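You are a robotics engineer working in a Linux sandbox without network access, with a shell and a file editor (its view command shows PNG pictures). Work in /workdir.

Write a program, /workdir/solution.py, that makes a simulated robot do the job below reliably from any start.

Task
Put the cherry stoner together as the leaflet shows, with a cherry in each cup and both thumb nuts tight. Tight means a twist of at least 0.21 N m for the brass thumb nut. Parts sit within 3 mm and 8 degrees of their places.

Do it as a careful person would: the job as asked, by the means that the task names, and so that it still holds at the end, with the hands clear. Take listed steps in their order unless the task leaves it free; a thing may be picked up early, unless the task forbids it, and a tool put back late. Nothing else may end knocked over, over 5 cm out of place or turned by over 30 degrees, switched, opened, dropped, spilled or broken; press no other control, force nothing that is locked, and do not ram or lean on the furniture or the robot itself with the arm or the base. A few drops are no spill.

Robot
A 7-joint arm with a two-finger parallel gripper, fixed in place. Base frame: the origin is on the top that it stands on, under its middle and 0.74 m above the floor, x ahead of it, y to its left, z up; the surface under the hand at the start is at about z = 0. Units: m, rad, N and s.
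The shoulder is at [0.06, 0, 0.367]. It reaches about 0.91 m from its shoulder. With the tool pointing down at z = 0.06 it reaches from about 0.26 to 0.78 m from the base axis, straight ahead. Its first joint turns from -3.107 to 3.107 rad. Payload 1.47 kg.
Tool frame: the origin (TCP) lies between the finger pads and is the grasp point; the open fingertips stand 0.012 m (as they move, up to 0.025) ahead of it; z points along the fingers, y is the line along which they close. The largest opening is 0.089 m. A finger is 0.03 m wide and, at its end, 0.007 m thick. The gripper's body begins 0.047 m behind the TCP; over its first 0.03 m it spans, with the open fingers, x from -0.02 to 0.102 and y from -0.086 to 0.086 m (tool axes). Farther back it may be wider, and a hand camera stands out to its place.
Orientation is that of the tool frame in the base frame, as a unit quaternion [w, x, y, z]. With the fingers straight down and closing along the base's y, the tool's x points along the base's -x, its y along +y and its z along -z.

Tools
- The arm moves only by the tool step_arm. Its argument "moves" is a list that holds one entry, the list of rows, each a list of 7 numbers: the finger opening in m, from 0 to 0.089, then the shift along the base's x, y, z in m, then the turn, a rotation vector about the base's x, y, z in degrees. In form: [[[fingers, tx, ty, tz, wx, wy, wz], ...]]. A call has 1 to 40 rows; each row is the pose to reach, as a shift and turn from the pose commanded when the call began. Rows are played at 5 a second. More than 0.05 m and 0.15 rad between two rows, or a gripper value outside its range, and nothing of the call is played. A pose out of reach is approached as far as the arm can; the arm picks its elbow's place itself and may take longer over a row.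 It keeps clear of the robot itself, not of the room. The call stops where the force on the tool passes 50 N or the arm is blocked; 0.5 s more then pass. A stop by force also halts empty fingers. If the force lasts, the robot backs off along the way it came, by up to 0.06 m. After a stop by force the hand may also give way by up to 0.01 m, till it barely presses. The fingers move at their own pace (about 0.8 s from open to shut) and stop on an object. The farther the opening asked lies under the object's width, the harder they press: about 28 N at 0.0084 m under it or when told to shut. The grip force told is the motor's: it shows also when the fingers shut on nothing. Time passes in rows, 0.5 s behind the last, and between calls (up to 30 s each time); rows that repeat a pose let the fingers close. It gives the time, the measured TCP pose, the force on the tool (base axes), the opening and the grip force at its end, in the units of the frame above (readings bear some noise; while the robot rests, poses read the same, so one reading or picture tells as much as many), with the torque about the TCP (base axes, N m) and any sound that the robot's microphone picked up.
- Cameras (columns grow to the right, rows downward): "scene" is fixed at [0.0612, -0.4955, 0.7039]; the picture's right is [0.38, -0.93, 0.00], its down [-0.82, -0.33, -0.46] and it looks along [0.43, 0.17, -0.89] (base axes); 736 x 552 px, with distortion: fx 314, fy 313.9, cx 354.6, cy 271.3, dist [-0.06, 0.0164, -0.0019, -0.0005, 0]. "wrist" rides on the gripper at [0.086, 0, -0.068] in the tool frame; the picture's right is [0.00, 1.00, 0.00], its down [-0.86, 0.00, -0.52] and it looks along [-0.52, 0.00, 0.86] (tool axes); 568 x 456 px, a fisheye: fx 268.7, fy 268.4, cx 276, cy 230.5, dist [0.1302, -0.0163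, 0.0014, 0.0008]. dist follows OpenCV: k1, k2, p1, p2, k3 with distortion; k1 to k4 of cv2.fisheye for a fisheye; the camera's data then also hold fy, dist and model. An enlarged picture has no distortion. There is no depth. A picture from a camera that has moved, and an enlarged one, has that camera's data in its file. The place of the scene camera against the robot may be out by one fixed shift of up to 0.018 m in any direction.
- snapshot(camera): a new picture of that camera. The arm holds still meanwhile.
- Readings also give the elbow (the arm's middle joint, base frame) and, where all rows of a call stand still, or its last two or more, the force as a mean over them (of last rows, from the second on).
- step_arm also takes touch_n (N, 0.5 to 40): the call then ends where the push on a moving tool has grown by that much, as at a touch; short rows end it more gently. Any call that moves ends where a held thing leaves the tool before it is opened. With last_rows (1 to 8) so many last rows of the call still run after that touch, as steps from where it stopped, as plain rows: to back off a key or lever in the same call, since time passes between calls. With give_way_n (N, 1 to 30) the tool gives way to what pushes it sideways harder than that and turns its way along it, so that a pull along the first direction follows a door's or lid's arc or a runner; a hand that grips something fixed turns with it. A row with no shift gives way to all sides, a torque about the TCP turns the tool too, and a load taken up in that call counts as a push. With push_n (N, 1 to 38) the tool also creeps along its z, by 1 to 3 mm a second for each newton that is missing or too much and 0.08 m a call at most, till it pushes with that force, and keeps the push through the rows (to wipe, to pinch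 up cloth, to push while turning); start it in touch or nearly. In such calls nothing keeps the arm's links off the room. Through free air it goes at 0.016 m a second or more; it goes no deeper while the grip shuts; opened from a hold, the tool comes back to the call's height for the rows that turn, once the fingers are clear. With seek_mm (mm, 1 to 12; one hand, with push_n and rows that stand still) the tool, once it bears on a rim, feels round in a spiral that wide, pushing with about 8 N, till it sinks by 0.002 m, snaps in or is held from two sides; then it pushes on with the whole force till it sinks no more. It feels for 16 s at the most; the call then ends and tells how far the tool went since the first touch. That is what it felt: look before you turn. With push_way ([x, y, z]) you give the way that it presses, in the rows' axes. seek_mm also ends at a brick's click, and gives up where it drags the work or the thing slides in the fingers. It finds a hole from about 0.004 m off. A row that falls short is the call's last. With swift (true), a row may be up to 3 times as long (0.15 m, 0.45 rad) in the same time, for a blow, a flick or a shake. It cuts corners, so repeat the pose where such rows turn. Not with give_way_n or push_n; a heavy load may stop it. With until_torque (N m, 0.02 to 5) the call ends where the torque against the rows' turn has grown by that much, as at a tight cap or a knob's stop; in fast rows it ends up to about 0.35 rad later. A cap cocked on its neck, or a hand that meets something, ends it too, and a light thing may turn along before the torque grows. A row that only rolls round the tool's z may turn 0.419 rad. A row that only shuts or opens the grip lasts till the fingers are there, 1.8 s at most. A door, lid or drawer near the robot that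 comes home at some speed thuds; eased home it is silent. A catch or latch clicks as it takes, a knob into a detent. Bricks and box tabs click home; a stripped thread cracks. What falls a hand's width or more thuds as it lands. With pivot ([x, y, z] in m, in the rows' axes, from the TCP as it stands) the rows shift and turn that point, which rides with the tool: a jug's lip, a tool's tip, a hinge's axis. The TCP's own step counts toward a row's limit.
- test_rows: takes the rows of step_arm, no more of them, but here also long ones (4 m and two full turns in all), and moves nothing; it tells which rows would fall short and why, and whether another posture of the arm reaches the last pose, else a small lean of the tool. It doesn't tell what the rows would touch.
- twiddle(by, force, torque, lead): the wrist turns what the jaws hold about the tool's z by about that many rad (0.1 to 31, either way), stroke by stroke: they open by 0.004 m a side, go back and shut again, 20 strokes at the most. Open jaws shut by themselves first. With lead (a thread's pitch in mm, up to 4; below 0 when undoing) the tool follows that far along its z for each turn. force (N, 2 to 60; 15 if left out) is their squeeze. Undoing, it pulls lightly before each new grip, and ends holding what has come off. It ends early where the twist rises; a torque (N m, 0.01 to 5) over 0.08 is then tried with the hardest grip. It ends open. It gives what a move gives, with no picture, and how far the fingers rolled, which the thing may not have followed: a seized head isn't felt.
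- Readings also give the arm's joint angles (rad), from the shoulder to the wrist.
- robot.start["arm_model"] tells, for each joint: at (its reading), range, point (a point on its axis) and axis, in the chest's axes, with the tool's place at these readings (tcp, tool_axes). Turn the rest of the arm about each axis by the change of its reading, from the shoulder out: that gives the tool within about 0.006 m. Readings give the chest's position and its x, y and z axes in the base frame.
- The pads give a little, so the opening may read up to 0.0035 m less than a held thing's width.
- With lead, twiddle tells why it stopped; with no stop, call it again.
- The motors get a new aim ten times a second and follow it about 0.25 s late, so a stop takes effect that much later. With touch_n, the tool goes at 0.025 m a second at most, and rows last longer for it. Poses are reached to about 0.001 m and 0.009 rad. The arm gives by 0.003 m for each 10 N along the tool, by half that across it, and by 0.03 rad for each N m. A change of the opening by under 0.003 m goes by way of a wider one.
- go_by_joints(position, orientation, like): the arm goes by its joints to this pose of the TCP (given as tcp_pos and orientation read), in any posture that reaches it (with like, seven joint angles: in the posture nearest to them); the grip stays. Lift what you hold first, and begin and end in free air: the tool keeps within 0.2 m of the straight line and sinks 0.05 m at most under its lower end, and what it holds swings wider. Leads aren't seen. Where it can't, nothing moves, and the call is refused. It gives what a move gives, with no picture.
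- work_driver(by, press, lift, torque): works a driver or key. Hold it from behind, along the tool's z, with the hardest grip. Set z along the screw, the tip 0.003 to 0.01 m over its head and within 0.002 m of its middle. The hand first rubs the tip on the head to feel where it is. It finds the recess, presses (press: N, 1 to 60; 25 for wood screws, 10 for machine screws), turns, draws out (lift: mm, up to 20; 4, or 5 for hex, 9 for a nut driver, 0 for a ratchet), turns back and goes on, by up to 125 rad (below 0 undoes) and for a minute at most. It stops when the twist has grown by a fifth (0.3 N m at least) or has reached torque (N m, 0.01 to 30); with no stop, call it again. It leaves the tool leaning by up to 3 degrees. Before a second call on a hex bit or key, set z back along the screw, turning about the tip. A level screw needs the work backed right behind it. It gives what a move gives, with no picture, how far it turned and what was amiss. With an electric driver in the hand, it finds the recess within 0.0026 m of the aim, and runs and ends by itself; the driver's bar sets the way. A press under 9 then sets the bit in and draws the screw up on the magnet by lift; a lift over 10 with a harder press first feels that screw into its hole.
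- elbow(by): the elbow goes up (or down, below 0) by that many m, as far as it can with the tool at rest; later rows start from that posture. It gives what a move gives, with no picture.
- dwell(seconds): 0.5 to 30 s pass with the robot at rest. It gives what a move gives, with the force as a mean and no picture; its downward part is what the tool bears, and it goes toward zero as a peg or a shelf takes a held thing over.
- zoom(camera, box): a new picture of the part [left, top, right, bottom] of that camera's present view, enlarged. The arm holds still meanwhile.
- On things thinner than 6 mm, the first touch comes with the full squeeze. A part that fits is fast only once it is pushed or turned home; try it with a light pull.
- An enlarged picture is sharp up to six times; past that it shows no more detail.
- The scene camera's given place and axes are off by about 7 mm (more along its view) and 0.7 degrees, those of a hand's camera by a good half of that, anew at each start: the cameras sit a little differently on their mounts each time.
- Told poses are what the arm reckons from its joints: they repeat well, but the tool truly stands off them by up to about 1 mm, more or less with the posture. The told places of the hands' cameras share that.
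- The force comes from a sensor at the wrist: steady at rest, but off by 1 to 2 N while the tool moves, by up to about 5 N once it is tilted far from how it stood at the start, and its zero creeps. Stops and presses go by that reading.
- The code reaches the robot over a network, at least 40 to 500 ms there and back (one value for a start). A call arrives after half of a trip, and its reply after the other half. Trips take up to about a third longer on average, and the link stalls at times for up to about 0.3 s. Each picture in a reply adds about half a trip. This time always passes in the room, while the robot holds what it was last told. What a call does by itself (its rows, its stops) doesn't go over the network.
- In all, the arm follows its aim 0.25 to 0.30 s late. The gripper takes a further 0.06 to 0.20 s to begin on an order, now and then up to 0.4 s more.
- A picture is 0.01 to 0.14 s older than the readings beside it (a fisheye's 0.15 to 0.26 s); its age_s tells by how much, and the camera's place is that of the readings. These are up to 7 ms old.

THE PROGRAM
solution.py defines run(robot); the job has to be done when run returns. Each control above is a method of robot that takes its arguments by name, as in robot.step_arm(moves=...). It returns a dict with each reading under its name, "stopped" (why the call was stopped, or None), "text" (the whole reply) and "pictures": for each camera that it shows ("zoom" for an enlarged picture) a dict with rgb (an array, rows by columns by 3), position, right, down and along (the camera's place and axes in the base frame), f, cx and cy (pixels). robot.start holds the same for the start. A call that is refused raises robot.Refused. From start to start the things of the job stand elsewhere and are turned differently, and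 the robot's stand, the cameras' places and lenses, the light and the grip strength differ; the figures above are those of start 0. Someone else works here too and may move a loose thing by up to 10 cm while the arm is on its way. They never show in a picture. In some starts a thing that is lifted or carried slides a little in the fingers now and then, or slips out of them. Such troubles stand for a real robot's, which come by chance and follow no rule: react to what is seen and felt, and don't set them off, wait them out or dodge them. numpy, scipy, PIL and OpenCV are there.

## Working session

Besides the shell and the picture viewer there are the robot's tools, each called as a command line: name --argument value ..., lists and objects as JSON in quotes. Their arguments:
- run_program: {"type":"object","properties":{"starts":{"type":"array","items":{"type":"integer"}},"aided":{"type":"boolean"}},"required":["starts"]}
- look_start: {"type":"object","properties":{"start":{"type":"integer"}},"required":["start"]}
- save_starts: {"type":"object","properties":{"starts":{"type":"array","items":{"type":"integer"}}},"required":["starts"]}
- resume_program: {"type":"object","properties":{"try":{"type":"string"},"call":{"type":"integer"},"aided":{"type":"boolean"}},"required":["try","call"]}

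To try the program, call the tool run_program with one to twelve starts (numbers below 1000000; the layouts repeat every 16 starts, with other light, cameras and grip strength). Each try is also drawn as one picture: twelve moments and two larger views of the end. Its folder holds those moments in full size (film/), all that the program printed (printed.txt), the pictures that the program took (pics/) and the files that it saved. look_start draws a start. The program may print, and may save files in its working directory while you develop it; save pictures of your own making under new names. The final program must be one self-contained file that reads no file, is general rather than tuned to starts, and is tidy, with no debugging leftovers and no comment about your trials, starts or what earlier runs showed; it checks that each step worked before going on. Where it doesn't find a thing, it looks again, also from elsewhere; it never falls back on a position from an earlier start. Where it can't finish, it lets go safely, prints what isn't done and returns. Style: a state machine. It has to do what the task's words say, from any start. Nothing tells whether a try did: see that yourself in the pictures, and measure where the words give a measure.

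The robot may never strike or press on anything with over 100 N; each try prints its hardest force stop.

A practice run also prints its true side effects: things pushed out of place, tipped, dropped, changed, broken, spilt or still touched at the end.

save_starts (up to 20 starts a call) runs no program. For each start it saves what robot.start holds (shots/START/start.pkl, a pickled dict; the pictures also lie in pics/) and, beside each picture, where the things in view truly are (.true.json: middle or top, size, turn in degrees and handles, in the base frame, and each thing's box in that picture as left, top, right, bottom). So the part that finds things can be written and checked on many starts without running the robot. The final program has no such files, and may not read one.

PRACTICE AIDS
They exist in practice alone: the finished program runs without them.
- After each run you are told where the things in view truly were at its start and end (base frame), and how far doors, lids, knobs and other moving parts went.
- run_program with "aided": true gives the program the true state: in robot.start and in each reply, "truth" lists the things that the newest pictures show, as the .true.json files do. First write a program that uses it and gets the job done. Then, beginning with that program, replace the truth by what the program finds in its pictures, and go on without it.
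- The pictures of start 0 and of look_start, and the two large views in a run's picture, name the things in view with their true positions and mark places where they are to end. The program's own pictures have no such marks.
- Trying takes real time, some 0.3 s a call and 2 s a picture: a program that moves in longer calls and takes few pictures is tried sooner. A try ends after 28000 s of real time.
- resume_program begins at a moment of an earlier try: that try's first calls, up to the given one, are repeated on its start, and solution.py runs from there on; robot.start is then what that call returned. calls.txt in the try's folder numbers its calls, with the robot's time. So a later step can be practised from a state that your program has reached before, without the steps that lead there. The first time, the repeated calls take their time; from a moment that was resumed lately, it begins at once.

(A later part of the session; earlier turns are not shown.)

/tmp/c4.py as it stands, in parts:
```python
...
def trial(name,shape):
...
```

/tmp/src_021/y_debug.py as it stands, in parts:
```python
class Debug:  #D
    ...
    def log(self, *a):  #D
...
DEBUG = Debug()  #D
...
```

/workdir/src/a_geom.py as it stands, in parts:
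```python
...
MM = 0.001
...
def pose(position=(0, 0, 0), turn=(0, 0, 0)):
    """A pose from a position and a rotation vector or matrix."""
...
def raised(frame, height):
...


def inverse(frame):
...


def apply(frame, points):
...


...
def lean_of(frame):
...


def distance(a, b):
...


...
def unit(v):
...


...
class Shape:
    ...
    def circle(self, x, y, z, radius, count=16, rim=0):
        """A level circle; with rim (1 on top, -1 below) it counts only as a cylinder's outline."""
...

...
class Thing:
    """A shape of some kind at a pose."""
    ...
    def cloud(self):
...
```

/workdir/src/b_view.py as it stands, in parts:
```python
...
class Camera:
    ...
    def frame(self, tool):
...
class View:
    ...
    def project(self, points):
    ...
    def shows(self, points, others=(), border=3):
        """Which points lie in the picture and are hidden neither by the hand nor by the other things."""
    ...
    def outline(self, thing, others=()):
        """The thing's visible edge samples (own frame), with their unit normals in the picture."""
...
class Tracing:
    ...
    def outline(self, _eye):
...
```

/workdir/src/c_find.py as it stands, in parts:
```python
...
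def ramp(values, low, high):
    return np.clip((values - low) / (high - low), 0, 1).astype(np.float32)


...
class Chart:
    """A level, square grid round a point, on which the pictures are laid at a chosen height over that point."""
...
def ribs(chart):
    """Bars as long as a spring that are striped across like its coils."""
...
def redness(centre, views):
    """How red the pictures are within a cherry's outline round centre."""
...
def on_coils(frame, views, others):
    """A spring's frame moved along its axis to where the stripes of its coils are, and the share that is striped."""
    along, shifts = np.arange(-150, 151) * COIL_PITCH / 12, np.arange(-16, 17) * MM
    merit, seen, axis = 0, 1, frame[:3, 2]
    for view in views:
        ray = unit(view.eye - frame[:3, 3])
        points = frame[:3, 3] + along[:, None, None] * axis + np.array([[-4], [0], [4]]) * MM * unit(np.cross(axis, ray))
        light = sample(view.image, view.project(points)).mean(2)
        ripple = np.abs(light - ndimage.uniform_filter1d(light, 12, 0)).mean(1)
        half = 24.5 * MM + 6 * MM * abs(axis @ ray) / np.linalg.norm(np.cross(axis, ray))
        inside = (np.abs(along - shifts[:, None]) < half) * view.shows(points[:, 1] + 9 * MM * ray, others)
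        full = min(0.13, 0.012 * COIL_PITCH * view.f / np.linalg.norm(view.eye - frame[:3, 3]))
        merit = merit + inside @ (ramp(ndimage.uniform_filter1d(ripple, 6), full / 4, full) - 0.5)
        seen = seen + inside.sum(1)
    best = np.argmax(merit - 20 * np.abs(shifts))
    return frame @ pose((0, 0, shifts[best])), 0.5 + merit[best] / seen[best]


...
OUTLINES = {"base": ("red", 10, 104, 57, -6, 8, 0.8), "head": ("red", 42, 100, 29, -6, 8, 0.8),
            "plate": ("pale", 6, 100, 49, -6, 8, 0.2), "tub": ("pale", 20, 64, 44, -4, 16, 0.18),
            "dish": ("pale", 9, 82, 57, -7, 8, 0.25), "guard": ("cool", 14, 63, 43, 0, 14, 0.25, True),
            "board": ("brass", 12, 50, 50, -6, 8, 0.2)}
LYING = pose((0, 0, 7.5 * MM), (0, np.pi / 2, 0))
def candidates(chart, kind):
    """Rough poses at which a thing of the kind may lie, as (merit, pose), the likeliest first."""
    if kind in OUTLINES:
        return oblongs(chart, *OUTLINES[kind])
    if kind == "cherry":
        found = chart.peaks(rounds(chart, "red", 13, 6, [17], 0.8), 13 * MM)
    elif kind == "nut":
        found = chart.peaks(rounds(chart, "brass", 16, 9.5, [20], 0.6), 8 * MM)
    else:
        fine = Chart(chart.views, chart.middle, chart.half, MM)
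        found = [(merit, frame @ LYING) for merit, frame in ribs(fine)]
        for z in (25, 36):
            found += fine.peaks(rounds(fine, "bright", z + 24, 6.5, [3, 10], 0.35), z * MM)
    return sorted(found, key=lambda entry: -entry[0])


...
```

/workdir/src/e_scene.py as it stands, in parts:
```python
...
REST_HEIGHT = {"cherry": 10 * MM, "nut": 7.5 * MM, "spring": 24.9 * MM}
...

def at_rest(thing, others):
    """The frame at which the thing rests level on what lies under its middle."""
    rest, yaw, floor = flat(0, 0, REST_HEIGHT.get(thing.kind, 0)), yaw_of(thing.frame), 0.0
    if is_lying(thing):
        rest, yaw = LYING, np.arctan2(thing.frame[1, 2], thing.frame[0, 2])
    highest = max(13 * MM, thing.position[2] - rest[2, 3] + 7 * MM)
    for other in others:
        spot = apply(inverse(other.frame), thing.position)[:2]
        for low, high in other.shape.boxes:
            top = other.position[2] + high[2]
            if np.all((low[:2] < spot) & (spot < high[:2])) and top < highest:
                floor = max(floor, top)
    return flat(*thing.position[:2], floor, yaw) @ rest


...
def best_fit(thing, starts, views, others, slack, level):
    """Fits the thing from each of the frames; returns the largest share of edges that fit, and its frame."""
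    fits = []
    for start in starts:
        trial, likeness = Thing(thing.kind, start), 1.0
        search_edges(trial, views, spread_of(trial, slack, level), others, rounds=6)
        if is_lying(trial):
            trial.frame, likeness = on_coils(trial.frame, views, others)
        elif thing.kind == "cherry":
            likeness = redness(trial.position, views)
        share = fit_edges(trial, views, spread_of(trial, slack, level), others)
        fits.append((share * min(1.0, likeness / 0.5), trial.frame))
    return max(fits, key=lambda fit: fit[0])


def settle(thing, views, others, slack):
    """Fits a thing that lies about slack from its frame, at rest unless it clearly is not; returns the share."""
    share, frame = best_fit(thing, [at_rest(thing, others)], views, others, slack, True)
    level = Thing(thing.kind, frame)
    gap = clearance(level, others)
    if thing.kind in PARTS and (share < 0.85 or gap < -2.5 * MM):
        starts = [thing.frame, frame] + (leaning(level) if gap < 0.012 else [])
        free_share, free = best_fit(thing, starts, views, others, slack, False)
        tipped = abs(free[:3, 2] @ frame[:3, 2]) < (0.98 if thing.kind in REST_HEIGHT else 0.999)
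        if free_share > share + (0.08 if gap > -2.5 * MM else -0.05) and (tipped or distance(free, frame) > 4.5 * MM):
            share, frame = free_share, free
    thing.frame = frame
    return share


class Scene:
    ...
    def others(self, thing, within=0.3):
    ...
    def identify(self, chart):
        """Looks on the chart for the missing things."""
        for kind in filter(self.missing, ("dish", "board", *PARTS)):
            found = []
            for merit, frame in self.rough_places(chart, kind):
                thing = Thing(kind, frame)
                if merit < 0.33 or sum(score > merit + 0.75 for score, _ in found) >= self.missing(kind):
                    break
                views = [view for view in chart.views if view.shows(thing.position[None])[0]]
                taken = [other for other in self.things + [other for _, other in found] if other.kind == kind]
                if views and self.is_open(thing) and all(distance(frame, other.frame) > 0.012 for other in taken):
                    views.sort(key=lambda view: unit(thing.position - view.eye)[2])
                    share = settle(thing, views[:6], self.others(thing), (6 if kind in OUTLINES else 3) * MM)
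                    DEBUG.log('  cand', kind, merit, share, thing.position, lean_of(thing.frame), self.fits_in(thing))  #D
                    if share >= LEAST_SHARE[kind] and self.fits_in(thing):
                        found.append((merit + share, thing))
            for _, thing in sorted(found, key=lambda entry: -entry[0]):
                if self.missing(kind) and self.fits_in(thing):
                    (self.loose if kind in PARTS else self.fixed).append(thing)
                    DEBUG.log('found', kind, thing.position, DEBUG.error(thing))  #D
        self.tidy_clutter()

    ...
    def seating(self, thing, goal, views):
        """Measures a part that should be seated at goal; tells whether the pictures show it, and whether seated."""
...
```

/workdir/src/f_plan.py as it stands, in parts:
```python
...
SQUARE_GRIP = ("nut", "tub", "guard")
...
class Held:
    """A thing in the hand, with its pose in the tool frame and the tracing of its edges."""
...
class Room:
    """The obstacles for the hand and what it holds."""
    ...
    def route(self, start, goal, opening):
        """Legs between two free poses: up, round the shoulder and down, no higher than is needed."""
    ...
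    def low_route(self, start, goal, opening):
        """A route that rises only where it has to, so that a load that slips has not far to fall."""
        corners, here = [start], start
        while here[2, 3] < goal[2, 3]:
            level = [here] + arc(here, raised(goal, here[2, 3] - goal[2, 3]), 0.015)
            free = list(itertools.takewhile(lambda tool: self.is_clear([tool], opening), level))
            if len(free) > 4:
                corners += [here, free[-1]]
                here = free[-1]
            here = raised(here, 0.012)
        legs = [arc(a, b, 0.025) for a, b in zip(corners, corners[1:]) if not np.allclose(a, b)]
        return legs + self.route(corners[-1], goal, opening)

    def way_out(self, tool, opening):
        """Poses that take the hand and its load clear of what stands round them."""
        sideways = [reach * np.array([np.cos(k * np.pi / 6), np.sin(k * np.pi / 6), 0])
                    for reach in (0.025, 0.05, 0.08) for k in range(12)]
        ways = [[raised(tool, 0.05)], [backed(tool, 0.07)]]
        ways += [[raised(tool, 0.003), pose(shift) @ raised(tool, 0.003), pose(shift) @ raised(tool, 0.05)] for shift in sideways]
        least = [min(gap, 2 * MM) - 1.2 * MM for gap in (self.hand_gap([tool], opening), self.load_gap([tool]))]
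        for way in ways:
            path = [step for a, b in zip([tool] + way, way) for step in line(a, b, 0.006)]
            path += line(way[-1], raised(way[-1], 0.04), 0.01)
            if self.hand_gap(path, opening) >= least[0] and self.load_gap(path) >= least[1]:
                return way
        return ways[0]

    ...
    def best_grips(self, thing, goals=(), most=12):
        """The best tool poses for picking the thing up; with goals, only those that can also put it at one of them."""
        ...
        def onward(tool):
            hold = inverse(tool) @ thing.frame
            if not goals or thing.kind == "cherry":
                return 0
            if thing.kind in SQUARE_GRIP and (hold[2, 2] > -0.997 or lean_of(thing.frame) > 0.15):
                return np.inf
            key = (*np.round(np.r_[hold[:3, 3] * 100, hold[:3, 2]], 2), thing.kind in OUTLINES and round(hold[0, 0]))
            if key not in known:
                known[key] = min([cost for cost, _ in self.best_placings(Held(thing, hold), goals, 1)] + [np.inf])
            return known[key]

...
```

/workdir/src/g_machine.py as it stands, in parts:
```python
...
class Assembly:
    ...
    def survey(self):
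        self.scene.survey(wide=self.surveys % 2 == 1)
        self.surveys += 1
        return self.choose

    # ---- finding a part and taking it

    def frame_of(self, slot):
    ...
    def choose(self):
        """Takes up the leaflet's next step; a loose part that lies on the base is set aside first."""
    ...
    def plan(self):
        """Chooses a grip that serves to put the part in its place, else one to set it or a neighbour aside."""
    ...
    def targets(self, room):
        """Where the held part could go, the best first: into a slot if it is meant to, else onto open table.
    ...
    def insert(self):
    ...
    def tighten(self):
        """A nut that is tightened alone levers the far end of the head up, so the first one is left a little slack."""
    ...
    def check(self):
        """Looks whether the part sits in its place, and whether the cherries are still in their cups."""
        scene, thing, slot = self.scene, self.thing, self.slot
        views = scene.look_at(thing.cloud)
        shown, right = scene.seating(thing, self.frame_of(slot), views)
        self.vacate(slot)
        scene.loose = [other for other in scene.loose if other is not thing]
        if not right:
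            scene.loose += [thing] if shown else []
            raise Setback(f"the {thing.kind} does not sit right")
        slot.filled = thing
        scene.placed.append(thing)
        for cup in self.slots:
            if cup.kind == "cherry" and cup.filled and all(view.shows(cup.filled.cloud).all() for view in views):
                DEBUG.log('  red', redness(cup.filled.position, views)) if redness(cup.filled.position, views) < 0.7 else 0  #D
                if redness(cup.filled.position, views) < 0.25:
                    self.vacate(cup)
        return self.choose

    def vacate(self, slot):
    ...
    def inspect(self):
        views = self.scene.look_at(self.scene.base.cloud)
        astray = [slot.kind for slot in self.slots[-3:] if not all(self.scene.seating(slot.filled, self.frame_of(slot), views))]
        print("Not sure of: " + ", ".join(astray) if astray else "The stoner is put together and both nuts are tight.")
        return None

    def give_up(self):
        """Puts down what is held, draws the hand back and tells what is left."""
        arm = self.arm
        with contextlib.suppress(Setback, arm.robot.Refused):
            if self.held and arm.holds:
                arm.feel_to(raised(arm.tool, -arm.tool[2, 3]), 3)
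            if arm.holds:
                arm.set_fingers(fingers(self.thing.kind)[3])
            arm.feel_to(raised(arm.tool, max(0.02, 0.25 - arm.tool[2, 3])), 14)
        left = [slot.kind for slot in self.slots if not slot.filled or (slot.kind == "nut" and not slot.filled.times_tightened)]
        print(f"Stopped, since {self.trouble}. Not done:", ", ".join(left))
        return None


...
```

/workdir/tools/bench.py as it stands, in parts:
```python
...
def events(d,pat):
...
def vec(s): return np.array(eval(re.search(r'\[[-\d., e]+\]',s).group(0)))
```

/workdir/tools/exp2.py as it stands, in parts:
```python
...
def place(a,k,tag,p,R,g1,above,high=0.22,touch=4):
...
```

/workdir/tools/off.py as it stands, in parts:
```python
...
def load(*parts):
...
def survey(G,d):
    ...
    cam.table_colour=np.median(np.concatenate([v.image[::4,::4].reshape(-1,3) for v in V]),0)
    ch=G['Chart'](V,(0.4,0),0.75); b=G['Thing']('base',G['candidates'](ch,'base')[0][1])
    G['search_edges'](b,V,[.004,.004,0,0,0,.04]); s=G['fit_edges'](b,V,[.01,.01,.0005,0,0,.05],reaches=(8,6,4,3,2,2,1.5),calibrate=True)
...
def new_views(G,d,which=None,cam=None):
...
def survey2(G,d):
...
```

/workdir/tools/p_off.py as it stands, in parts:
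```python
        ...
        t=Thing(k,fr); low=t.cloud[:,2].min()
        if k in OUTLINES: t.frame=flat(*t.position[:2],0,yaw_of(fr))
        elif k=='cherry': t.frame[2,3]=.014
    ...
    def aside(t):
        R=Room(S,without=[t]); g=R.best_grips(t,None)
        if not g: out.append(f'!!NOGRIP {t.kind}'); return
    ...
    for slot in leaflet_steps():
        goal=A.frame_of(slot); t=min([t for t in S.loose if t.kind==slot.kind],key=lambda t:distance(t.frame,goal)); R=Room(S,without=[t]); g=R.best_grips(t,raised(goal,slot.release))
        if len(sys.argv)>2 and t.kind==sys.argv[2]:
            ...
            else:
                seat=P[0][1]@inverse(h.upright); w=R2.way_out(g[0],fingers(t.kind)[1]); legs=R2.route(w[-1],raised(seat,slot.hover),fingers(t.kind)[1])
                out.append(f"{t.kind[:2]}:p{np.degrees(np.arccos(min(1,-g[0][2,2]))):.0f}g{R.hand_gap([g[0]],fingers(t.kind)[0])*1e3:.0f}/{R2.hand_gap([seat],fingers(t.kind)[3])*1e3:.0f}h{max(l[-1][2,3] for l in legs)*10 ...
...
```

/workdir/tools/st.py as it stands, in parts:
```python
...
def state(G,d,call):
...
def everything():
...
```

```bash
cd /workdir && sed -i "s/(V,(0.4,0),0.75)/(V,(0.4,0,0),0.75)/" tools/off.py; OMP_NUM_THREADS=1 python /tmp/t1.py "(33,34,35,36,37,38,39)" 2>&1 | cut -c1-330; grep -v pkl /tmp/o1 | cut -c1-330
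```

```text
33 26s missing [] clutter 3089 [('board', 'ERR[-0.6, 0.1, -7.0] lean 0.0/0 yaw -90.0'), ('spring', 'ERR[4.9, -2.4, 0.5] lean 90.0/90')]
    runners-up []
34 26s missing [] clutter 3673 [('board', 'ERR[-0.2, 0.4, -7.0] lean 0.0/0 yaw -0.4')]
    runners-up []
35 39s missing [] clutter 3338 [('board', 'ERR[-0.3, 0.3, -7.0] lean 0.0/0 yaw 0.1'), ('spring', 'ERR[209.1, -84.8, 17.3] lean 17.5/90')]
    runners-up [('spring', 0.54, 0.51), ('spring', 0.46, 0.62)]
36 24s missing [] clutter 2981 [('board', 'ERR[-0.4, 0.1, -7.0] lean 0.0/0 yaw 0.0')]
    runners-up []
37 26s missing [] clutter 2637 [('board', 'ERR[-0.8, 0.7, -7.0] lean 0.0/0 yaw 89.7')]
    runners-up []
38 25s missing [] clutter 3188 [('board', 'ERR[0.2, -0.4, -7.0] lean 0.0/0 yaw -90.0')]
    runners-up []
39 24s missing [] clutter 3313 [('board', 'ERR[0.2, 0.5, -7.0] lean 0.0/0 yaw 0.0')]
    runners-up []
48 39s missing [] clutter 3900 [('board', 'ERR[-0.2, -0.6, -7.0] lean 0.0/0 yaw -89.9'), ('spring', 'ERR[-0.4, 6.1, 0.5] lean 90.0/90')]
    runners-up []
49 34s missing [] clutter 3840 [('board', 'ERR[0.1, 0.1, -7.0] lean 0.0/0 yaw -0.0'), ('spring', 'ERR[30.0, -31.4, 21.9] lean 28.3/90')]
    runners-up [('nut', 0.66, 0.61)]
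51 39s missing [] clutter 4101 [('board', 'ERR[-0.9, -0.7, -7.0] lean 0.0/0 yaw -89.7'), ('spring', 'ERR[-2.9, 0.2, 0.5] lean 90.0/90')]
    runners-up [('spring', 0.77, 0.53)]
52 27s missing [] clutter 3680 [('board', 'ERR[-0.7, -0.5, -7.0] lean 0.0/0 yaw -0.3'), ('cherry', 'ERR[1.1, 2.6, 0.0] lean 0.0/8')]
    runners-up []
56 26s missing [] clutter 3748 [('board', 'ERR[-0.0, -0.2, -7.0] lean 0.0/0 yaw -0.2')]
    runners-up []
62 28s missing [] clutter 3896 [('board', 'ERR[-0.5, -0.5, -7.0] lean 0.0/0 yaw 0.0')]
    runners-up []
Traceback (most recent call last):
  File "/tmp/t1.py", line 7, in <module>
    cam,V,T,b,s,ch=survey2(G,f'runs/019_start{n}'); S=Scene(None); S.base=b; S.fixed.append(b)
                   ~~~~~~~^^^^^^^^^^^^^^^^^^^^^^^^
  File "/workdir/tools/off.py", line 47, in survey2
    ch=G['Chart'](V,(0.4,0,0),0.75); b=G['Thing']('base',G['candidates'](ch,'base')[0][1])
                                                       ^^^^^^^^^^^^^^^^^^^^^^^^^^
  File "sol", line 690, in candidates
  File "sol", line 597, in oblongs
  File "sol", line 579, in layer
  File "sol", line 579, in <genexpr>
  File "sol", line 570, in laid
IndexError: tuple index out of range
```

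```bash
cd /workdir && python - <<'E'
def sub(f,a,b):
    s=open(f).read(); assert s.count(a)==1,(f,a,s.count(a)); open(f,'w').write(s.replace(a,b))
sub('src/c_find.py',"found = [(merit, frame @ LYING) for merit, frame in ribs(fine)]","found = [(1.3 * merit, frame @ LYING) for merit, frame in ribs(fine)]")
E='src/e_scene.py'
sub(E,'''def at_rest(thing, others):''','''def is_tipped(thing):
    """Whether the thing leans, as it can only on a neighbour."""
    return thing.kind != "cherry" and 0.15 < abs(thing.frame[2, 2]) < (0.98 if thing.kind in REST_HEIGHT else 0.999)


def at_rest(thing, others):''')
sub(E,'''        tipped = abs(free[:3, 2] @ frame[:3, 2]) < (0.98 if thing.kind in REST_HEIGHT else 0.999)
        if free_share > share + (0.08 if gap > -2.5 * MM else -0.05) and (tipped or distance(free, frame) > 4.5 * MM):
''','''        differs = is_tipped(Thing(thing.kind, free)) or abs(free[2, 3] - frame[2, 3]) > 4.5 * MM
        if differs and free_share > share + (0.08 if gap > -2.5 * MM else -0.05):
''')
sub(E,"                        found.append((merit + share, thing))","                        found.append((merit + share - 0.3 * is_tipped(thing), thing))")
E
(OMP_NUM_THREADS=1 python /tmp/t1.py "(48,49,32)" > /tmp/o1 2>&1 &) ; OMP_NUM_THREADS=1 python /tmp/t1.py "(51,35,33)" 2>&1 | sed "s/('board[^)]*)//" | cut -c1-330; sleep 15; grep -v pkl /tmp/o1 | sed "s/('board[^)]*)//"| cut -c1-330
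cat > /tmp/t5.py <<'E'
import sys,time; sys.path.insert(0,'/workdir/tools')
from st import *
G=everything(); globals().update({k:v for k,v in G.items() if not k.startswith('__')})
DEBUG.log=lambda *a: None
import collections; out=collections.defaultdict(list)
for d in sorted(glob.glob('runs/021*')):
    seen=0; L=list(events(d,'> locate|^fit '))
    for (v0,a),(v,b) in zip(L,L[1:]):
        if a.startswith('> locate') and b.startswith('fit') and v==v0+2:
            kind=a.split()[2]; call=int(a.split()[-1])
            if kind=='cherry' and len(out[kind])>8 or len(out[kind,d])>5: continue
            out[kind,d].append(1)
            import io,contextlib
            with contextlib.redirect_stdout(io.StringIO()): job=state(G,d[5:],call)
            cam,V,T=new_views(G,d,[v-1,v],job.arm.camera); DEBUG.last_truth=T; S=job.scene; th=job.thing
            sh=settle(th,V,S.others(th),2.5*MM); e=DEBUG.error(th); out[kind].append(1)
            if kind in ('spring','nut') or sh<.6 or np.abs(vec(e)).max()>1.5 or is_tipped(th): print(d[-2:],v,kind,round(sh,2),e)
E
python /tmp/t5.py
```

```text
0027_survey.pkl
51 30s missing [] clutter 4101 [, ('spring', 'ERR[-2.9, 0.2, 0.5] lean 90.0/90')]
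    runners-up []
35 47s missing [] clutter 3338 [, ('spring', 'ERR[178.0, -39.1, 6.5] lean 90.0/90')]
    runners-up [('spring', 0.58, 0.51), ('spring', 0.54, 0.5), ('spring', 0.54, 0.52), ('spring', 0.53, 0.47), ('spring', 0.53, np.float64(0.53))]
33 21s missing [] clutter 3089 [, ('spring', 'ERR[4.9, -2.4, 0.5] lean 90.0/90')]
    runners-up []
48 35s missing [] clutter 3900 [, ('spring', 'ERR[-0.4, 6.1, 0.5] lean 90.0/90')]
    runners-up [('tub', 0.97, 0.54)]
49 28s missing [] clutter 3840 [, ('spring', 'ERR[0.5, -6.2, 0.5] lean 90.0/90')]
    runners-up [('nut', 0.66, 0.61)]
32 25s missing [] clutter 2955 [, ('spring', 'ERR[-1.2, 8.9, 0.5] lean 90.0/90')]
    runners-up []
48 56 nut 0.72 ERR[-0.7, 0.4, -0.5] lean 0.0/0
48 78 cherry 0.59 ERR[-0.9, -0.9, 0.0] lean 0.0/8
48 86 cherry 0.56 ERR[-0.9, -0.3, 0.0] lean 0.0/8
48 102 cherry 0.58 ERR[-0.8, 0.7, 0.0] lean 0.0/8
48 110 cherry 0.54 ERR[-1.1, -0.3, -0.0] lean 0.0/8
48 118 cherry 0.6 ERR[-0.9, -0.1, 0.0] lean 0.0/8
48 140 spring 0.63 ERR[-0.2, 0.3, -0.1] lean 0.0/0
48 148 spring 0.74 ERR[0.3, 0.9, 0.5] lean 90.0/90
48 150 spring 0.77 ERR[-0.0, 3.4, 0.5] lean 90.0/90
48 152 spring 0.77 ERR[0.4, 1.1, 0.5] lean 90.0/90
48 154 spring 0.66 ERR[0.3, 1.8, 0.5] lean 90.0/90
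48 156 spring 0.73 ERR[-0.0, 2.8, 0.5] lean 90.0/90
49 30 spring 0.56 ERR[-1.1, 0.6, 0.5] lean 90.0/90
49 35 spring 0.6 ERR[0.0, 0.1, 0.5] lean 90.0/90
49 116 spring 0.65 ERR[-0.1, -0.3, -0.1] lean 0.0/0
49 124 spring 0.65 ERR[0.9, -0.6, 0.5] lean 90.0/90
49 130 spring 0.64 ERR[-0.4, 0.2, 0.5] lean 90.0/90
49 136 spring 0.63 ERR[0.2, -0.4, 0.5] lean 90.0/90
51 28 nut 0.7 ERR[-0.2, 0.2, -0.5] lean 0.0/0
51 34 spring 0.55 ERR[-0.3, -0.1, 0.5] lean 90.0/90
51 40 tub 0.55 ERR[-1.1, -0.4, -0.0] lean 0.0/0 yaw -0.3
51 46 tub 0.55 ERR[-1.1, -0.6, -0.0] lean 0.0/0 yaw -0.2
51 52 tub 0.59 ERR[-1.2, -0.4, -0.0] lean 0.0/0 yaw -0.2
51 134 spring 0.43 ERR[-0.9, -0.4, 0.5] lean 90.0/90
51 142 spring 0.68 ERR[-1.9, -0.3, -0.1] lean 0.0/0
51 151 spring 0.78 ERR[-2.2, 0.3, -2.9] lean 25.0/32
51 159 spring 0.57 ERR[-50.4, 55.5, 64.8] lean 6.5/90
51 163 spring 0.55 ERR[-50.9, 56.2, 75.0] lean 20.2/90
52 100 spring 0.7 ERR[-0.3, -0.2, -0.1] lean 0.0/0
52 108 spring 0.6 ERR[-1.3, 0.6, -0.1] lean 0.0/0
52 124 nut 0.7 ERR[-0.4, -0.1, -0.5] lean 0.0/0
52 132 nut 0.34 ERR[-555.4, 35.4, -123.9] lean 13.9/0
52 138 nut 0.41 ERR[-479.3, -74.5, -1.5] lean 0.0/18
52 140 nut 0.46 ERR[-479.7, -74.4, -1.5] lean 0.0/18
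52 142 nut 0.41 ERR[-479.6, -74.5, -1.5] lean 0.0/18
52 144 nut 0.4 ERR[-479.3, -74.4, -1.5] lean 0.0/18
56 45 plate 0.84 ERR[0.1, -0.1, 0.9] lean 6.3/7 yaw 0.1
56 116 spring 0.6 ERR[0.2, 0.4, -0.1] lean 0.0/0
56 124 spring 0.65 ERR[1.0, 0.6, -0.1] lean 0.0/0
56 140 nut 0.79 ERR[-0.3, 0.8, 0.2] lean 26.3/26
56 146 nut 0.73 ERR[0.2, 0.0, -0.5] lean 0.0/0
56 154 nut 0.7 ERR[0.2, 0.7, -0.5] lean 0.0/0
62 28 spring 0.68 ERR[-0.4, -0.8, -0.1] lean 0.0/0
62 34 spring 0.67 ERR[-0.4, -0.7, -0.1] lean 0.0/0
62 119 spring 0.67 ERR[-0.5, -0.9, -0.1] lean 0.0/0
62 127 spring 0.66 ERR[0.2, -1.4, -0.1] lean 0.0/0
62 143 nut 0.7 ERR[-0.6, -0.3, -0.5] lean 0.0/0
62 151 nut 0.72 ERR[-0.4, -0.3, -0.5] lean 0.0/0
```

```bash
cd /workdir && python - <<'E'
def sub(f,a,b):
    s=open(f).read(); assert s.count(a)==1,(f,a,s.count(a)); open(f,'w').write(s.replace(a,b))
sub('src/f_plan.py','''            if thing.kind in SQUARE_GRIP and (hold[2, 2] > -0.997 or lean_of(thing.frame) > 0.15):
''','''            if is_tipped(thing) or (thing.kind in SQUARE_GRIP and hold[2, 2] > -0.997):
''')
E
cat > /tmp/t2.py <<'E'
import sys,time; sys.path.insert(0,'/workdir/tools')
from st import *
G=everything(); globals().update({k:v for k,v in G.items() if not k.startswith('__')})
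cam,V,T,b,s,ch=survey2(G,'runs/019_start35'); cam.table_colour=np.median([v.image[::4,::4].reshape(-1,3) for v in V],(0,1))
su,cl,L=pickle.load(open('/tmp/sc35.pkl','rb')); things=[Thing(k,f) for k,f in L]
sp=[t for t in things if t.kind=='spring']; p=sp[1].position; true=np.array([t['centre'] for t in T if 'spring' in t['name'] and t.get('tilt')][0]); print(p,true)
ims=[]
for q in (p,true):
  vs=sorted([v for v in V if v.shows(q[None])[0]],key=lambda v:unit(q-v.eye)[2])[:6]
  for m,f in candidates(Chart(V,q*(1,1,0),0.1),'spring')[:3]:
    th=Thing('spring',f); o=[t for t in things if t.kind!='spring']; sh=settle(th,vs,o,.003); print(round(m,2),f[:3,3],round(f[2,2]),sh,th.position,on_coils(th.frame,vs,o)[1])
  for v in vs:
    u=v.project(q[None])[0].astype(int); im=cv2.copyMakeBorder(v.rgb[...,::-1].copy(),50,50,50,50,0)[u[1]:u[1]+100,u[0]:u[0]+100]; im=cv2.resize(im,(200,200),interpolation=cv2.INTER_CUBIC)
    if q is p:
        for x in v.project(apply(sp[1].frame,v.outline(sp[1],[t for t in things if t is not sp[1]])[0])): cv2.circle(im,tuple(((x-u+50)*2).astype(int).tolist()),1,(0,255,0),-1)
    ims.append(im)
cv2.imwrite('viz/a.png',np.vstack([np.hstack(ims[:6]),np.hstack(ims[6:12])]))
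E
python /tmp/t2.py
```

```text
[ 0.56 -0.35  0.01] [ 0.38 -0.31  0.01]
0.74 [ 0.63 -0.36  0.03] 1 0.6157566176520454 [ 0.63 -0.37  0.03] 0.028378867429052546
0.68 [ 0.55 -0.36  0.01] 0 0.4999547559161519 [ 0.53 -0.36  0.01] 0.6114939016889231
0.65 [ 0.55 -0.4   0.01] 0 0.5548845926920573 [ 0.56 -0.4   0.01] 0.5347561759744736
1.02 [ 0.38 -0.31  0.01] 0 0.6023479781988013 [ 0.38 -0.31  0.01] 0.9972856695001775
0.78 [ 0.46 -0.38  0.03] 1 0.593716819331331 [ 0.45 -0.38  0.02] 0.20952693153830138
0.73 [ 0.46 -0.38  0.04] 1 0.6712553544477983 [ 0.45 -0.38  0.02] 0.2107947822089668
```

View /workdir/viz/a.png

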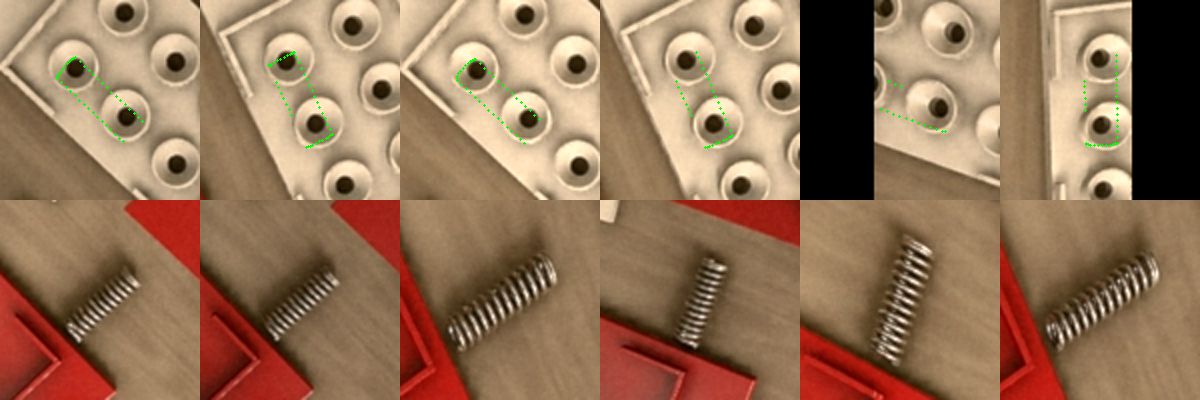

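```bash
cd /workdir && python - <<'E'
def sub(f,a,b):
    s=open(f).read(); assert s.count(a)==1,(f,a,s.count(a)); open(f,'w').write(s.replace(a,b))
C='src/c_find.py'
sub(C,'''        merit = merit + inside @ (ramp(ndimage.uniform_filter1d(ripple, 6), full / 4, full) - 0.5)
''','''        striped = ramp(ndimage.uniform_filter1d(ripple, 6), full / 4, full) * view.shows(points[:, 1], others)
        merit = merit + inside @ (striped - 0.5)
''')
sub(C,"    return np.clip((values - low) / (high - low), 0, 1).astype(np.float32)","    return np.float32(np.clip((values - low) / (high - low), 0, 1))")
E='src/e_scene.py'
sub(E,'''            trial.frame, likeness = on_coils(trial.frame, views, others)
        elif thing.kind == "cherry":
            likeness = redness(trial.position, views)
''','''            trial.frame, striped = on_coils(trial.frame, views, others)
            likeness = ramp(striped, 0.4, 0.75)
        elif thing.kind == "cherry":
            likeness = ramp(redness(trial.position, views), 0.2, 0.5)
''')
sub(E,"fits.append((share * min(1.0, likeness / 0.5), trial.frame))","fits.append((share * float(likeness), trial.frame))")
E
(OMP_NUM_THREADS=1 python /tmp/t1.py "(48,49,32)" > /tmp/o1 2>&1 &) ; OMP_NUM_THREADS=1 python /tmp/t1.py "(51,35,33)" 2>&1 | sed "s/('board[^)]*)//" | cut -c1-330; sleep 15; grep -v pkl /tmp/o1 | sed "s/('board[^)]*)//"| cut -c1-330; python /tmp/t5.py | grep "90.0/90"
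```

```text
0027_survey.pkl
51 27s missing [] clutter 4101 [, ('spring', 'ERR[-2.9, 0.2, 0.5] lean 90.0/90')]
    runners-up []
35 24s missing [] clutter 3338 [, ('spring', 'ERR[-3.7, 3.7, 0.5] lean 90.0/90')]
    runners-up []
33 22s missing [] clutter 3089 [, ('spring', 'ERR[4.9, -2.4, 0.5] lean 90.0/90')]
    runners-up []
48 33s missing [] clutter 3900 []
    runners-up [('tub', 0.97, 0.54)]
49 27s missing [] clutter 3840 [, ('spring', 'ERR[0.5, -6.2, 0.5] lean 90.0/90')]
    runners-up [('nut', 0.66, 0.61)]
32 25s missing [] clutter 2955 []
    runners-up []
48 148 spring 0.74 ERR[0.3, 0.9, 0.5] lean 90.0/90
48 150 spring 0.77 ERR[-0.0, 3.4, 0.5] lean 90.0/90
48 152 spring 0.77 ERR[0.4, 1.1, 0.5] lean 90.0/90
48 154 spring 0.66 ERR[0.3, 1.8, 0.5] lean 90.0/90
48 156 spring 0.73 ERR[-0.0, 2.8, 0.5] lean 90.0/90
49 30 spring 0.56 ERR[-1.1, 0.6, 0.5] lean 90.0/90
49 35 spring 0.6 ERR[0.0, 0.1, 0.5] lean 90.0/90
49 124 spring 0.65 ERR[0.9, -0.6, 0.5] lean 90.0/90
49 130 spring 0.64 ERR[-0.4, 0.2, 0.5] lean 90.0/90
49 136 spring 0.63 ERR[0.2, -0.4, 0.5] lean 90.0/90
51 34 spring 0.55 ERR[-0.3, -0.1, 0.5] lean 90.0/90
51 134 spring 0.43 ERR[-0.9, -0.4, 0.5] lean 90.0/90
```

```bash
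cd /workdir && python - <<'E'
def sub(f,a,b):
    s=open(f).read(); assert s.count(a)==1,(f,a,s.count(a)); open(f,'w').write(s.replace(a,b))
sub('src/f_plan.py','''        ways += [[raised(tool, 0.003), pose(shift) @ raised(tool, 0.003), pose(shift) @ raised(tool, 0.05)] for shift in sideways]
''','''        ways += [[raised(tool, 0.003), *(pose(shift) @ raised(tool, z) for z in (0.003, 0.05))] for shift in sideways]
''')
G='src/g_machine.py'
sub(G,'''        astray = [slot.kind for slot in self.slots[-3:] if not all(self.scene.seating(slot.filled, self.frame_of(slot), views))]
''','''        astray = [slot.kind for slot in self.slots[-3:]
                  if not all(self.scene.seating(slot.filled, self.frame_of(slot), views))]
''')
sub(G,'''        left = [slot.kind for slot in self.slots if not slot.filled or (slot.kind == "nut" and not slot.filled.times_tightened)]
''','''        left = [slot.kind for slot in self.slots
                if not slot.filled or (slot.kind == "nut" and not slot.filled.times_tightened)]
''')
s=open('tools/p_off.py').read()
s=s.replace("R.best_grips(t,None)","R.best_grips(t)").replace("best_grips(t,raised(goal,slot.release))","best_grips(t,[raised(goal,slot.release)])").replace("legs=R2.route(","legs=R2.low_route(")
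s=s.replace("""h{max(l[-1][2,3] for l in legs)*100:.0f}\"""","""h{'-'.join(dict.fromkeys(str(round(l[-1][2,3]*100)) for l in legs))}\"""")
s=s.replace("        if k in OUTLINES: t.frame","        if is_tipped(t): pass\n        elif k in OUTLINES: t.frame")
open('tools/p_off.py','w').write(s)
E
python tools/p_off.py "(48,49,51,52,56,32,33,34,35)" 2>&1 | sed 's/ch:[^ ]* //2g' | cut -c1-420
```

```text
48 8s aside:nut(p15)->[ 0.42 -0.05] aside:tub(p3)->[ 0.63 -0.01] tu:p0g8/8h21-7 pl:p0g8/8h9-20-18 ch:p0g4/8h11-20 aside:guard(p36)->[ 0.68 -0.08] gu:p0g8/1h9-19-12 sp:p0g8/7h14-21 sp:p45g6/8h8-10-13-16-20 he:p0g8/8h10-15-18-16 nu:p0g8/8h8-17-19-18 aside:nut(p25)->[ 0.36 -0.04] nu:p0g8/8h8-16-19-18
49 7s aside:spring(p0)->[0.28 0.21] tu:p0g8/8h21-7 pl:p0g8/8h9-20-18 ch:p25g3/8h19-11 gu:p0g8/1h9-19-12 sp:p45g6/8h8-13-16-19 sp:p15g7/8h11-12-18-22 he:p0g8/8h10-15-18-16 nu:p0g8/8h13-19-18 nu:p0g8/8h18
51 8s aside:nut(p25)->[ 0.42 -0.05] aside:spring(p0)->[ 0.54 -0.04] tu:p0g8/8h21-7 pl:p0g8/8h9-20-18 ch:p0g2/8h9-18-11 aside:guard(p36)->[ 0.68 -0.08] gu:p0g8/1h9-19-12 sp:p45g8/8h8-14-22-20 sp:p0g5/7h10-12-14-15-21 he:p0g8/8h10-15-18-16 nu:p0g8/8h8-17-19-18 nu:p0g8/8h8-21-18
52 7s aside:nut(p10)->[ 0.39 -0.04] tu:p0g8/8h21-7 pl:p0g8/8h9-20-18 ch:p0g4/8h9-18-11 gu:p0g8/1h9-19-12 sp:p0g8/7h12-15-21 sp:p0g8/7h10-12-14-15-21 he:p0g8/8h10-15-18-16 nu:p0g8/8h8-17-19-18 nu:p0g6/8h11-17-19-18
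56 7s tu:p0g8/8h21-7 pl:p0g8/8h9-20-18 ch:p0g2/8h8-19-11 aside:guard(p48)->[ 0.69 -0.01] gu:p0g8/1h9-19-12 sp:p0g8/7h13-14-21 sp:p15g8/8h17-21-22 he:p0g8/8h12-18-16 aside:nut(p6)->[ 0.39 -0.05] nu:p0g8/8h8-16-19-18 nu:p0g8/8h8-9-17-19-18
32 8s aside:nut(p15)->[ 0.42 -0.05] tu:p0g8/8h21-7 pl:p0g8/8h9-20-18 ch:p0g4/8h11-20 aside:guard(p36)->[ 0.68 -0.08] gu:p0g8/1h9-19-12 sp:p0g8/7h14-21 sp:p45g5/8h8-10-13-16-20 he:p0g8/8h10-15-18-16 nu:p0g8/8h8-17-19-18 aside:nut(p25)->[ 0.36 -0.04] nu:p0g8/8h8-16-19-18
33 8s aside:spring(p0)->[0.28 0.21] tu:p0g8/8h21-7 pl:p0g8/8h9-20-18 ch:p25g4/8h10-19-11 gu:p0g8/1h9-19-12 sp:p45g6/8h8-13-16-19 sp:p15g8/8h11-12-18-22 he:p0g8/8h10-15-18-16 nu:p0g8/8h13-19-18 nu:p0g8/8h18
34 7s aside:head(p0)->[0.42 0.01] tu:p0g8/8h21-7 pl:p0g8/8h9-20-18 ch:p0g2/8h11-18 aside:guard(p36)->[ 0.69 -0.02] gu:p0g8/1h9-19-12 sp:p0g8/7h12-20-21 sp:p0g8/7h10-15-21 he:p0g8/8h10-15-18-16 nu:p0g7/8h8-17-19-18 nu:p0g8/8h8-15-19-18
35 8s aside:nut(p25)->[ 0.42 -0.05] aside:spring(p0)->[ 0.54 -0.04] tu:p0g8/8h21-7 pl:p0g8/8h9-20-18 ch:p0g2/8h8-19-11 aside:guard(p36)->[ 0.68 -0.08] gu:p0g8/1h9-19-12 sp:p45g8/8h8-14-22-20 sp:p15g8/8h11-13-14-15-21-22 he:p0g8/8h10-15-18-16 nu:p0g8/8h8-17-19-18 nu:p0g8/8h9-21-18
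```

```bash
cd /workdir && python - <<'E'
def sub(f,a,b):
    s=open(f).read(); assert s.count(a)==1,(f,a,s.count(a)); open(f,'w').write(s.replace(a,b))
sub('src/f_plan.py','''        while here[2, 3] < goal[2, 3]:
''','''        while here[2, 3] < 0.3:
''')
sub('src/f_plan.py','''                here = free[-1]
''','''                here = free[-1]
            if len(free) == len(level):
                break
''')
E
python tools/p_off.py "(48,49,52)" 2>&1 | sed 's/ch:[^ ]* //3g' | cut -c1-420; python tools/build.py; python tools/names.py
```

```text
48 8s aside:nut(p15)->[ 0.42 -0.05] aside:tub(p3)->[ 0.63 -0.01] tu:p0g8/8h9-20-7 pl:p0g8/8h9-19-20-18 ch:p0g4/8h11-19 ch:p25g3/8h9-17-19-11 aside:guard(p36)->[ 0.68 -0.08] gu:p0g8/1h9-20-12 sp:p0g8/7h14-21 sp:p45g6/8h8-10-13-16-20 he:p0g8/8h10-15-18-16 nu:p0g8/8h8-17-19-18 aside:nut(p25)->[ 0.36 -0.04] nu:p0g8/8h8-16-19-18
49 7s aside:spring(p0)->[0.28 0.21] tu:p0g8/8h20-7 pl:p0g8/8h9-19-20-18 ch:p25g3/8h15-18-11 ch:p0g4/8h8-14-19-11 gu:p0g8/1h9-15-20-12 sp:p45g6/8h8-13-16-19 sp:p15g7/8h11-12-18-22 he:p0g8/8h10-15-18-16 nu:p0g8/8h13-19-18 nu:p0g8/8h19-18
52 6s aside:nut(p10)->[ 0.39 -0.04] tu:p0g8/8h9-20-7 pl:p0g8/8h9-19-20-18 ch:p0g4/8h9-19-11 ch:p0g1/8h8-17-19-11 gu:p0g8/1h9-20-12 sp:p0g8/7h12-15-21 sp:p0g8/7h10-12-14-15-21 he:p0g8/8h10-15-18-16 nu:p0g8/8h8-17-19-18 nu:p0g6/8h11-17-19-18
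1945 lines 103028 bytes
undefined ['RESUME']
unused ['last_truth', 'persistent_id', 'persistent_load', 'rgb', 'sys', 'time', 'truth']
unknown attrs []
long lines []
```

```bash
cd /workdir && cat > /tmp/t6.py <<'E'
import sys,time; sys.path.insert(0,'/workdir/tools')
from st import *
G=everything(); globals().update({k:v for k,v in G.items() if not k.startswith('__')})
class R:
    Refused=KeyError
    def test_rows(s,moves): return {'text':'ok'}
    def twiddle(s,**k): return dict(job.arm.reply,stopped='torque')
    def go_by_joints(s,**k): return job.arm.reply
def load_(d,c):
    job=state(G,d,c); job.arm.robot=R(); job.scene.disproved=[]
    for t in job.scene.things: t.failed_grips=[]; t.times_tightened=0
    return job
for d,c in (('021_start48',668),('021_start49',630),('021_start56',830),('021_start62',300)):
    job=load_(d,c); job.held=None
    t0=time.time(); print(job.choose().__name__,job.thing.kind,job.slot and job.slot.place[:3,3]); print(job.plan().__name__,time.time()-t0)
    job.held=Held(job.thing,inverse(job.grip)@job.thing.frame); job.arm.tool=raised(job.grip,.05); room=Room(job.scene,job.held)
    if job.thing in job.scene.loose:
        for s in (job.slot,None):
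            job.slot=s; t0=time.time(); print([(a and a.place[0,3],b[:3,3]) for a,b in itertools.islice(job.targets(room),2)],time.time()-t0)
    else: print(job.tighten().__name__,job.thing.times_tightened)
d='runs/021_start62'
for v,l in list(events(d,'> check'))[3:12:2]:
    job=load_('021_start62',int(l.split()[-1])); cam,V,T=new_views(G,d,[v+1,v+2],job.arm.camera); job.scene.look_at=lambda p:V; DEBUG.last_truth=T
    print(job.check().__name__,[round(float(redness(s.filled.position,V)),2) for s in job.slots if s.kind=='cherry' and s.filled and all(x.shows(s.filled.cloud).all() for x in V)],[round(float(redness(job.frame_of(s)[:3,3],V)),2) for s in job.slots if s.kind=='cherry' and not s.filled])
E
python /tmp/t6.py 2>&1 | cut -c1-200
```

```text
0668_recover.pkl
locate spring [0.09 0.   0.09]
Traceback (most recent call last):
  File "/tmp/t6.py", line 15, in <module>
    t0=time.time(); print(job.choose().__name__,job.thing.kind,job.slot and job.slot.place[:3,3]); print(job.plan().__name__,time.time()-t0)
                                                                                                         ~~~~~~~~^^
  File "sol", line 1602, in plan
Setback: there is no way to grip the spring
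```

```bash
cd /workdir && sed -i "s/    return job$/    job.scene.map_surface([]); job.scene.tidy_clutter() if c<130 else setattr(job.scene,'clutter',(lambda S,c:c[cKDTree(S).query(c)[0]<1e-6])(old,job.scene.clutter)); return job/; s/job.scene.disproved=\[\]/job.scene.disproved=[]; old=job.scene.clutter/" /tmp/t6.py && python /tmp/t6.py 2>&1 | cut -c1-200
```

```text
0668_recover.pkl
locate spring [0.09 0.   0.09]
  grip [0.449, -1.48, 0.031, 0.051, 0.04, -0.784] gap 0.002 slot True
reach 0.16691851615905762
[(np.float64(0.088), array([ 0.53, -0.22,  0.09])), (np.float64(0.088), array([ 0.53, -0.22,  0.09]))] 0.024847030639648438
[(None, array([ 0.48, -0.06,  0.01])), (None, array([ 0.45, -0.05,  0.01]))] 1.3591034412384033
0630_locate.pkl
locate spring [0.09 0.   0.09]
  grip [0.293, 0.761, 0.031, 0.023, 0.018, -0.785] gap 0.006 slot True
reach 0.19506192207336426
[(np.float64(0.088), array([0.5 , 0.18, 0.09])), (np.float64(0.088), array([0.5 , 0.18, 0.09]))] 0.038961172103881836
[(None, array([0.28, 0.21, 0.01])), (None, array([0.26, 0.22, 0.01]))] 1.302567481994629
0829_reach.pkl
plan nut [0.09 0.   0.14]
  grip [0.565, -0.409, 0.156, 0.0, 0.006, 0.01] gap 0.008 slot True
reach 0.12319779396057129
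  twiddle 25 0.29 None torque 0.333
release 1
0283_reach.pkl
locate cherry [-0.04  0.02  0.06]
  grip [0.339, -1.061, 0.032, -0.524, 0.0, -0.0] gap 0.004 slot True
reach 1.0120255947113037
[(np.float64(-0.038), array([ 0.4 , -0.21,  0.07])), (np.float64(-0.038), array([ 0.4 , -0.21,  0.07]))] 0.05132293701171875
[(None, array([0.35, 0.07, 0.01])), (None, array([0.35, 0.07, 0.01]))] 1.0494132041931152
0314_check.pkl
  sits cherry True seated 0.727 free 0.797 [-0.593, -0.128, 0.874] 0.0 ERR[-1.0, 0.7, -0.7] lean 0.0/19
choose [0.9, 0.92] [0.0, 0.0, 0.0, 0.0]
0401_check.pkl
  sits cherry True seated 0.691 free 0.719 [-0.2, -0.106, 0.913] 0.0 ERR[0.4, -0.6, -0.7] lean 0.0/5
choose [0.89, 0.93, 0.87, 0.89] [0.0, 0.0]
0483_check.pkl
  sits cherry True seated 0.807 free 0.844 [-0.464, -0.821, 0.938] 0.0 ERR[-0.0, -0.3, -0.7] lean 0.0/5
choose [0.94, 0.89, 0.89, 0.93, 0.93] []
0600_check.pkl
  sits spring True seated 0.812 free 0.917 [-0.277, -0.899, -1.326] 1.065 ERR[-0.5, -0.4, -1.4] lean 1.1/0
choose [0.93, 0.92] []
0690_check.pkl
  sits head True seated 0.898 free 0.855 [0.472, 0.849, 0.556] 0.223 ERR[-0.1, -0.4, -0.0] lean 0.0/0 yaw 0.2
  red 0.47191426
  red 0.4747303
choose [0.47, 0.99, 0.7, 0.47, 0.94, 0.93] []
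```

```bash
cd /workdir && python - <<'E'
def sub(f,a,b):
    s=open(f).read(); assert s.count(a)==1,(f,a,s.count(a)); open(f,'w').write(s.replace(a,b))
G='src/g_machine.py'
s=open(G).read(); i=s.index('        for cup in self.slots:\n'); j=s.index('        return self.choose\n\n    def vacate')
s=s[:i]+'''        for cup in [slot for slot in self.slots if slot.kind == "cherry" and slot.filled]:
            crown = cup.filled.cloud[:30]
            if all(view.shows(crown, scene.others(cup.filled)).all() for view in views):
                DEBUG.log('  red', redness(cup.filled.position, views)) if redness(cup.filled.position, views) < 0.7 else 0  #D
                if redness(cup.filled.position, views) < 0.25:
                    self.vacate(cup)
'''+s[j:]
open(G,'w').write(s)
E
python /tmp/t6.py 2>&1 | tail -4 | cut -c1-200; python tools/build.py
```

```text
choose [0.93, 0.92] []
0690_check.pkl
  sits head True seated 0.898 free 0.855 [0.472, 0.849, 0.556] 0.223 ERR[-0.1, -0.4, -0.0] lean 0.0/0 yaw 0.2
choose [0.47, 0.99, 0.7, 0.47, 0.94, 0.93] []
1946 lines 103105 bytes
```

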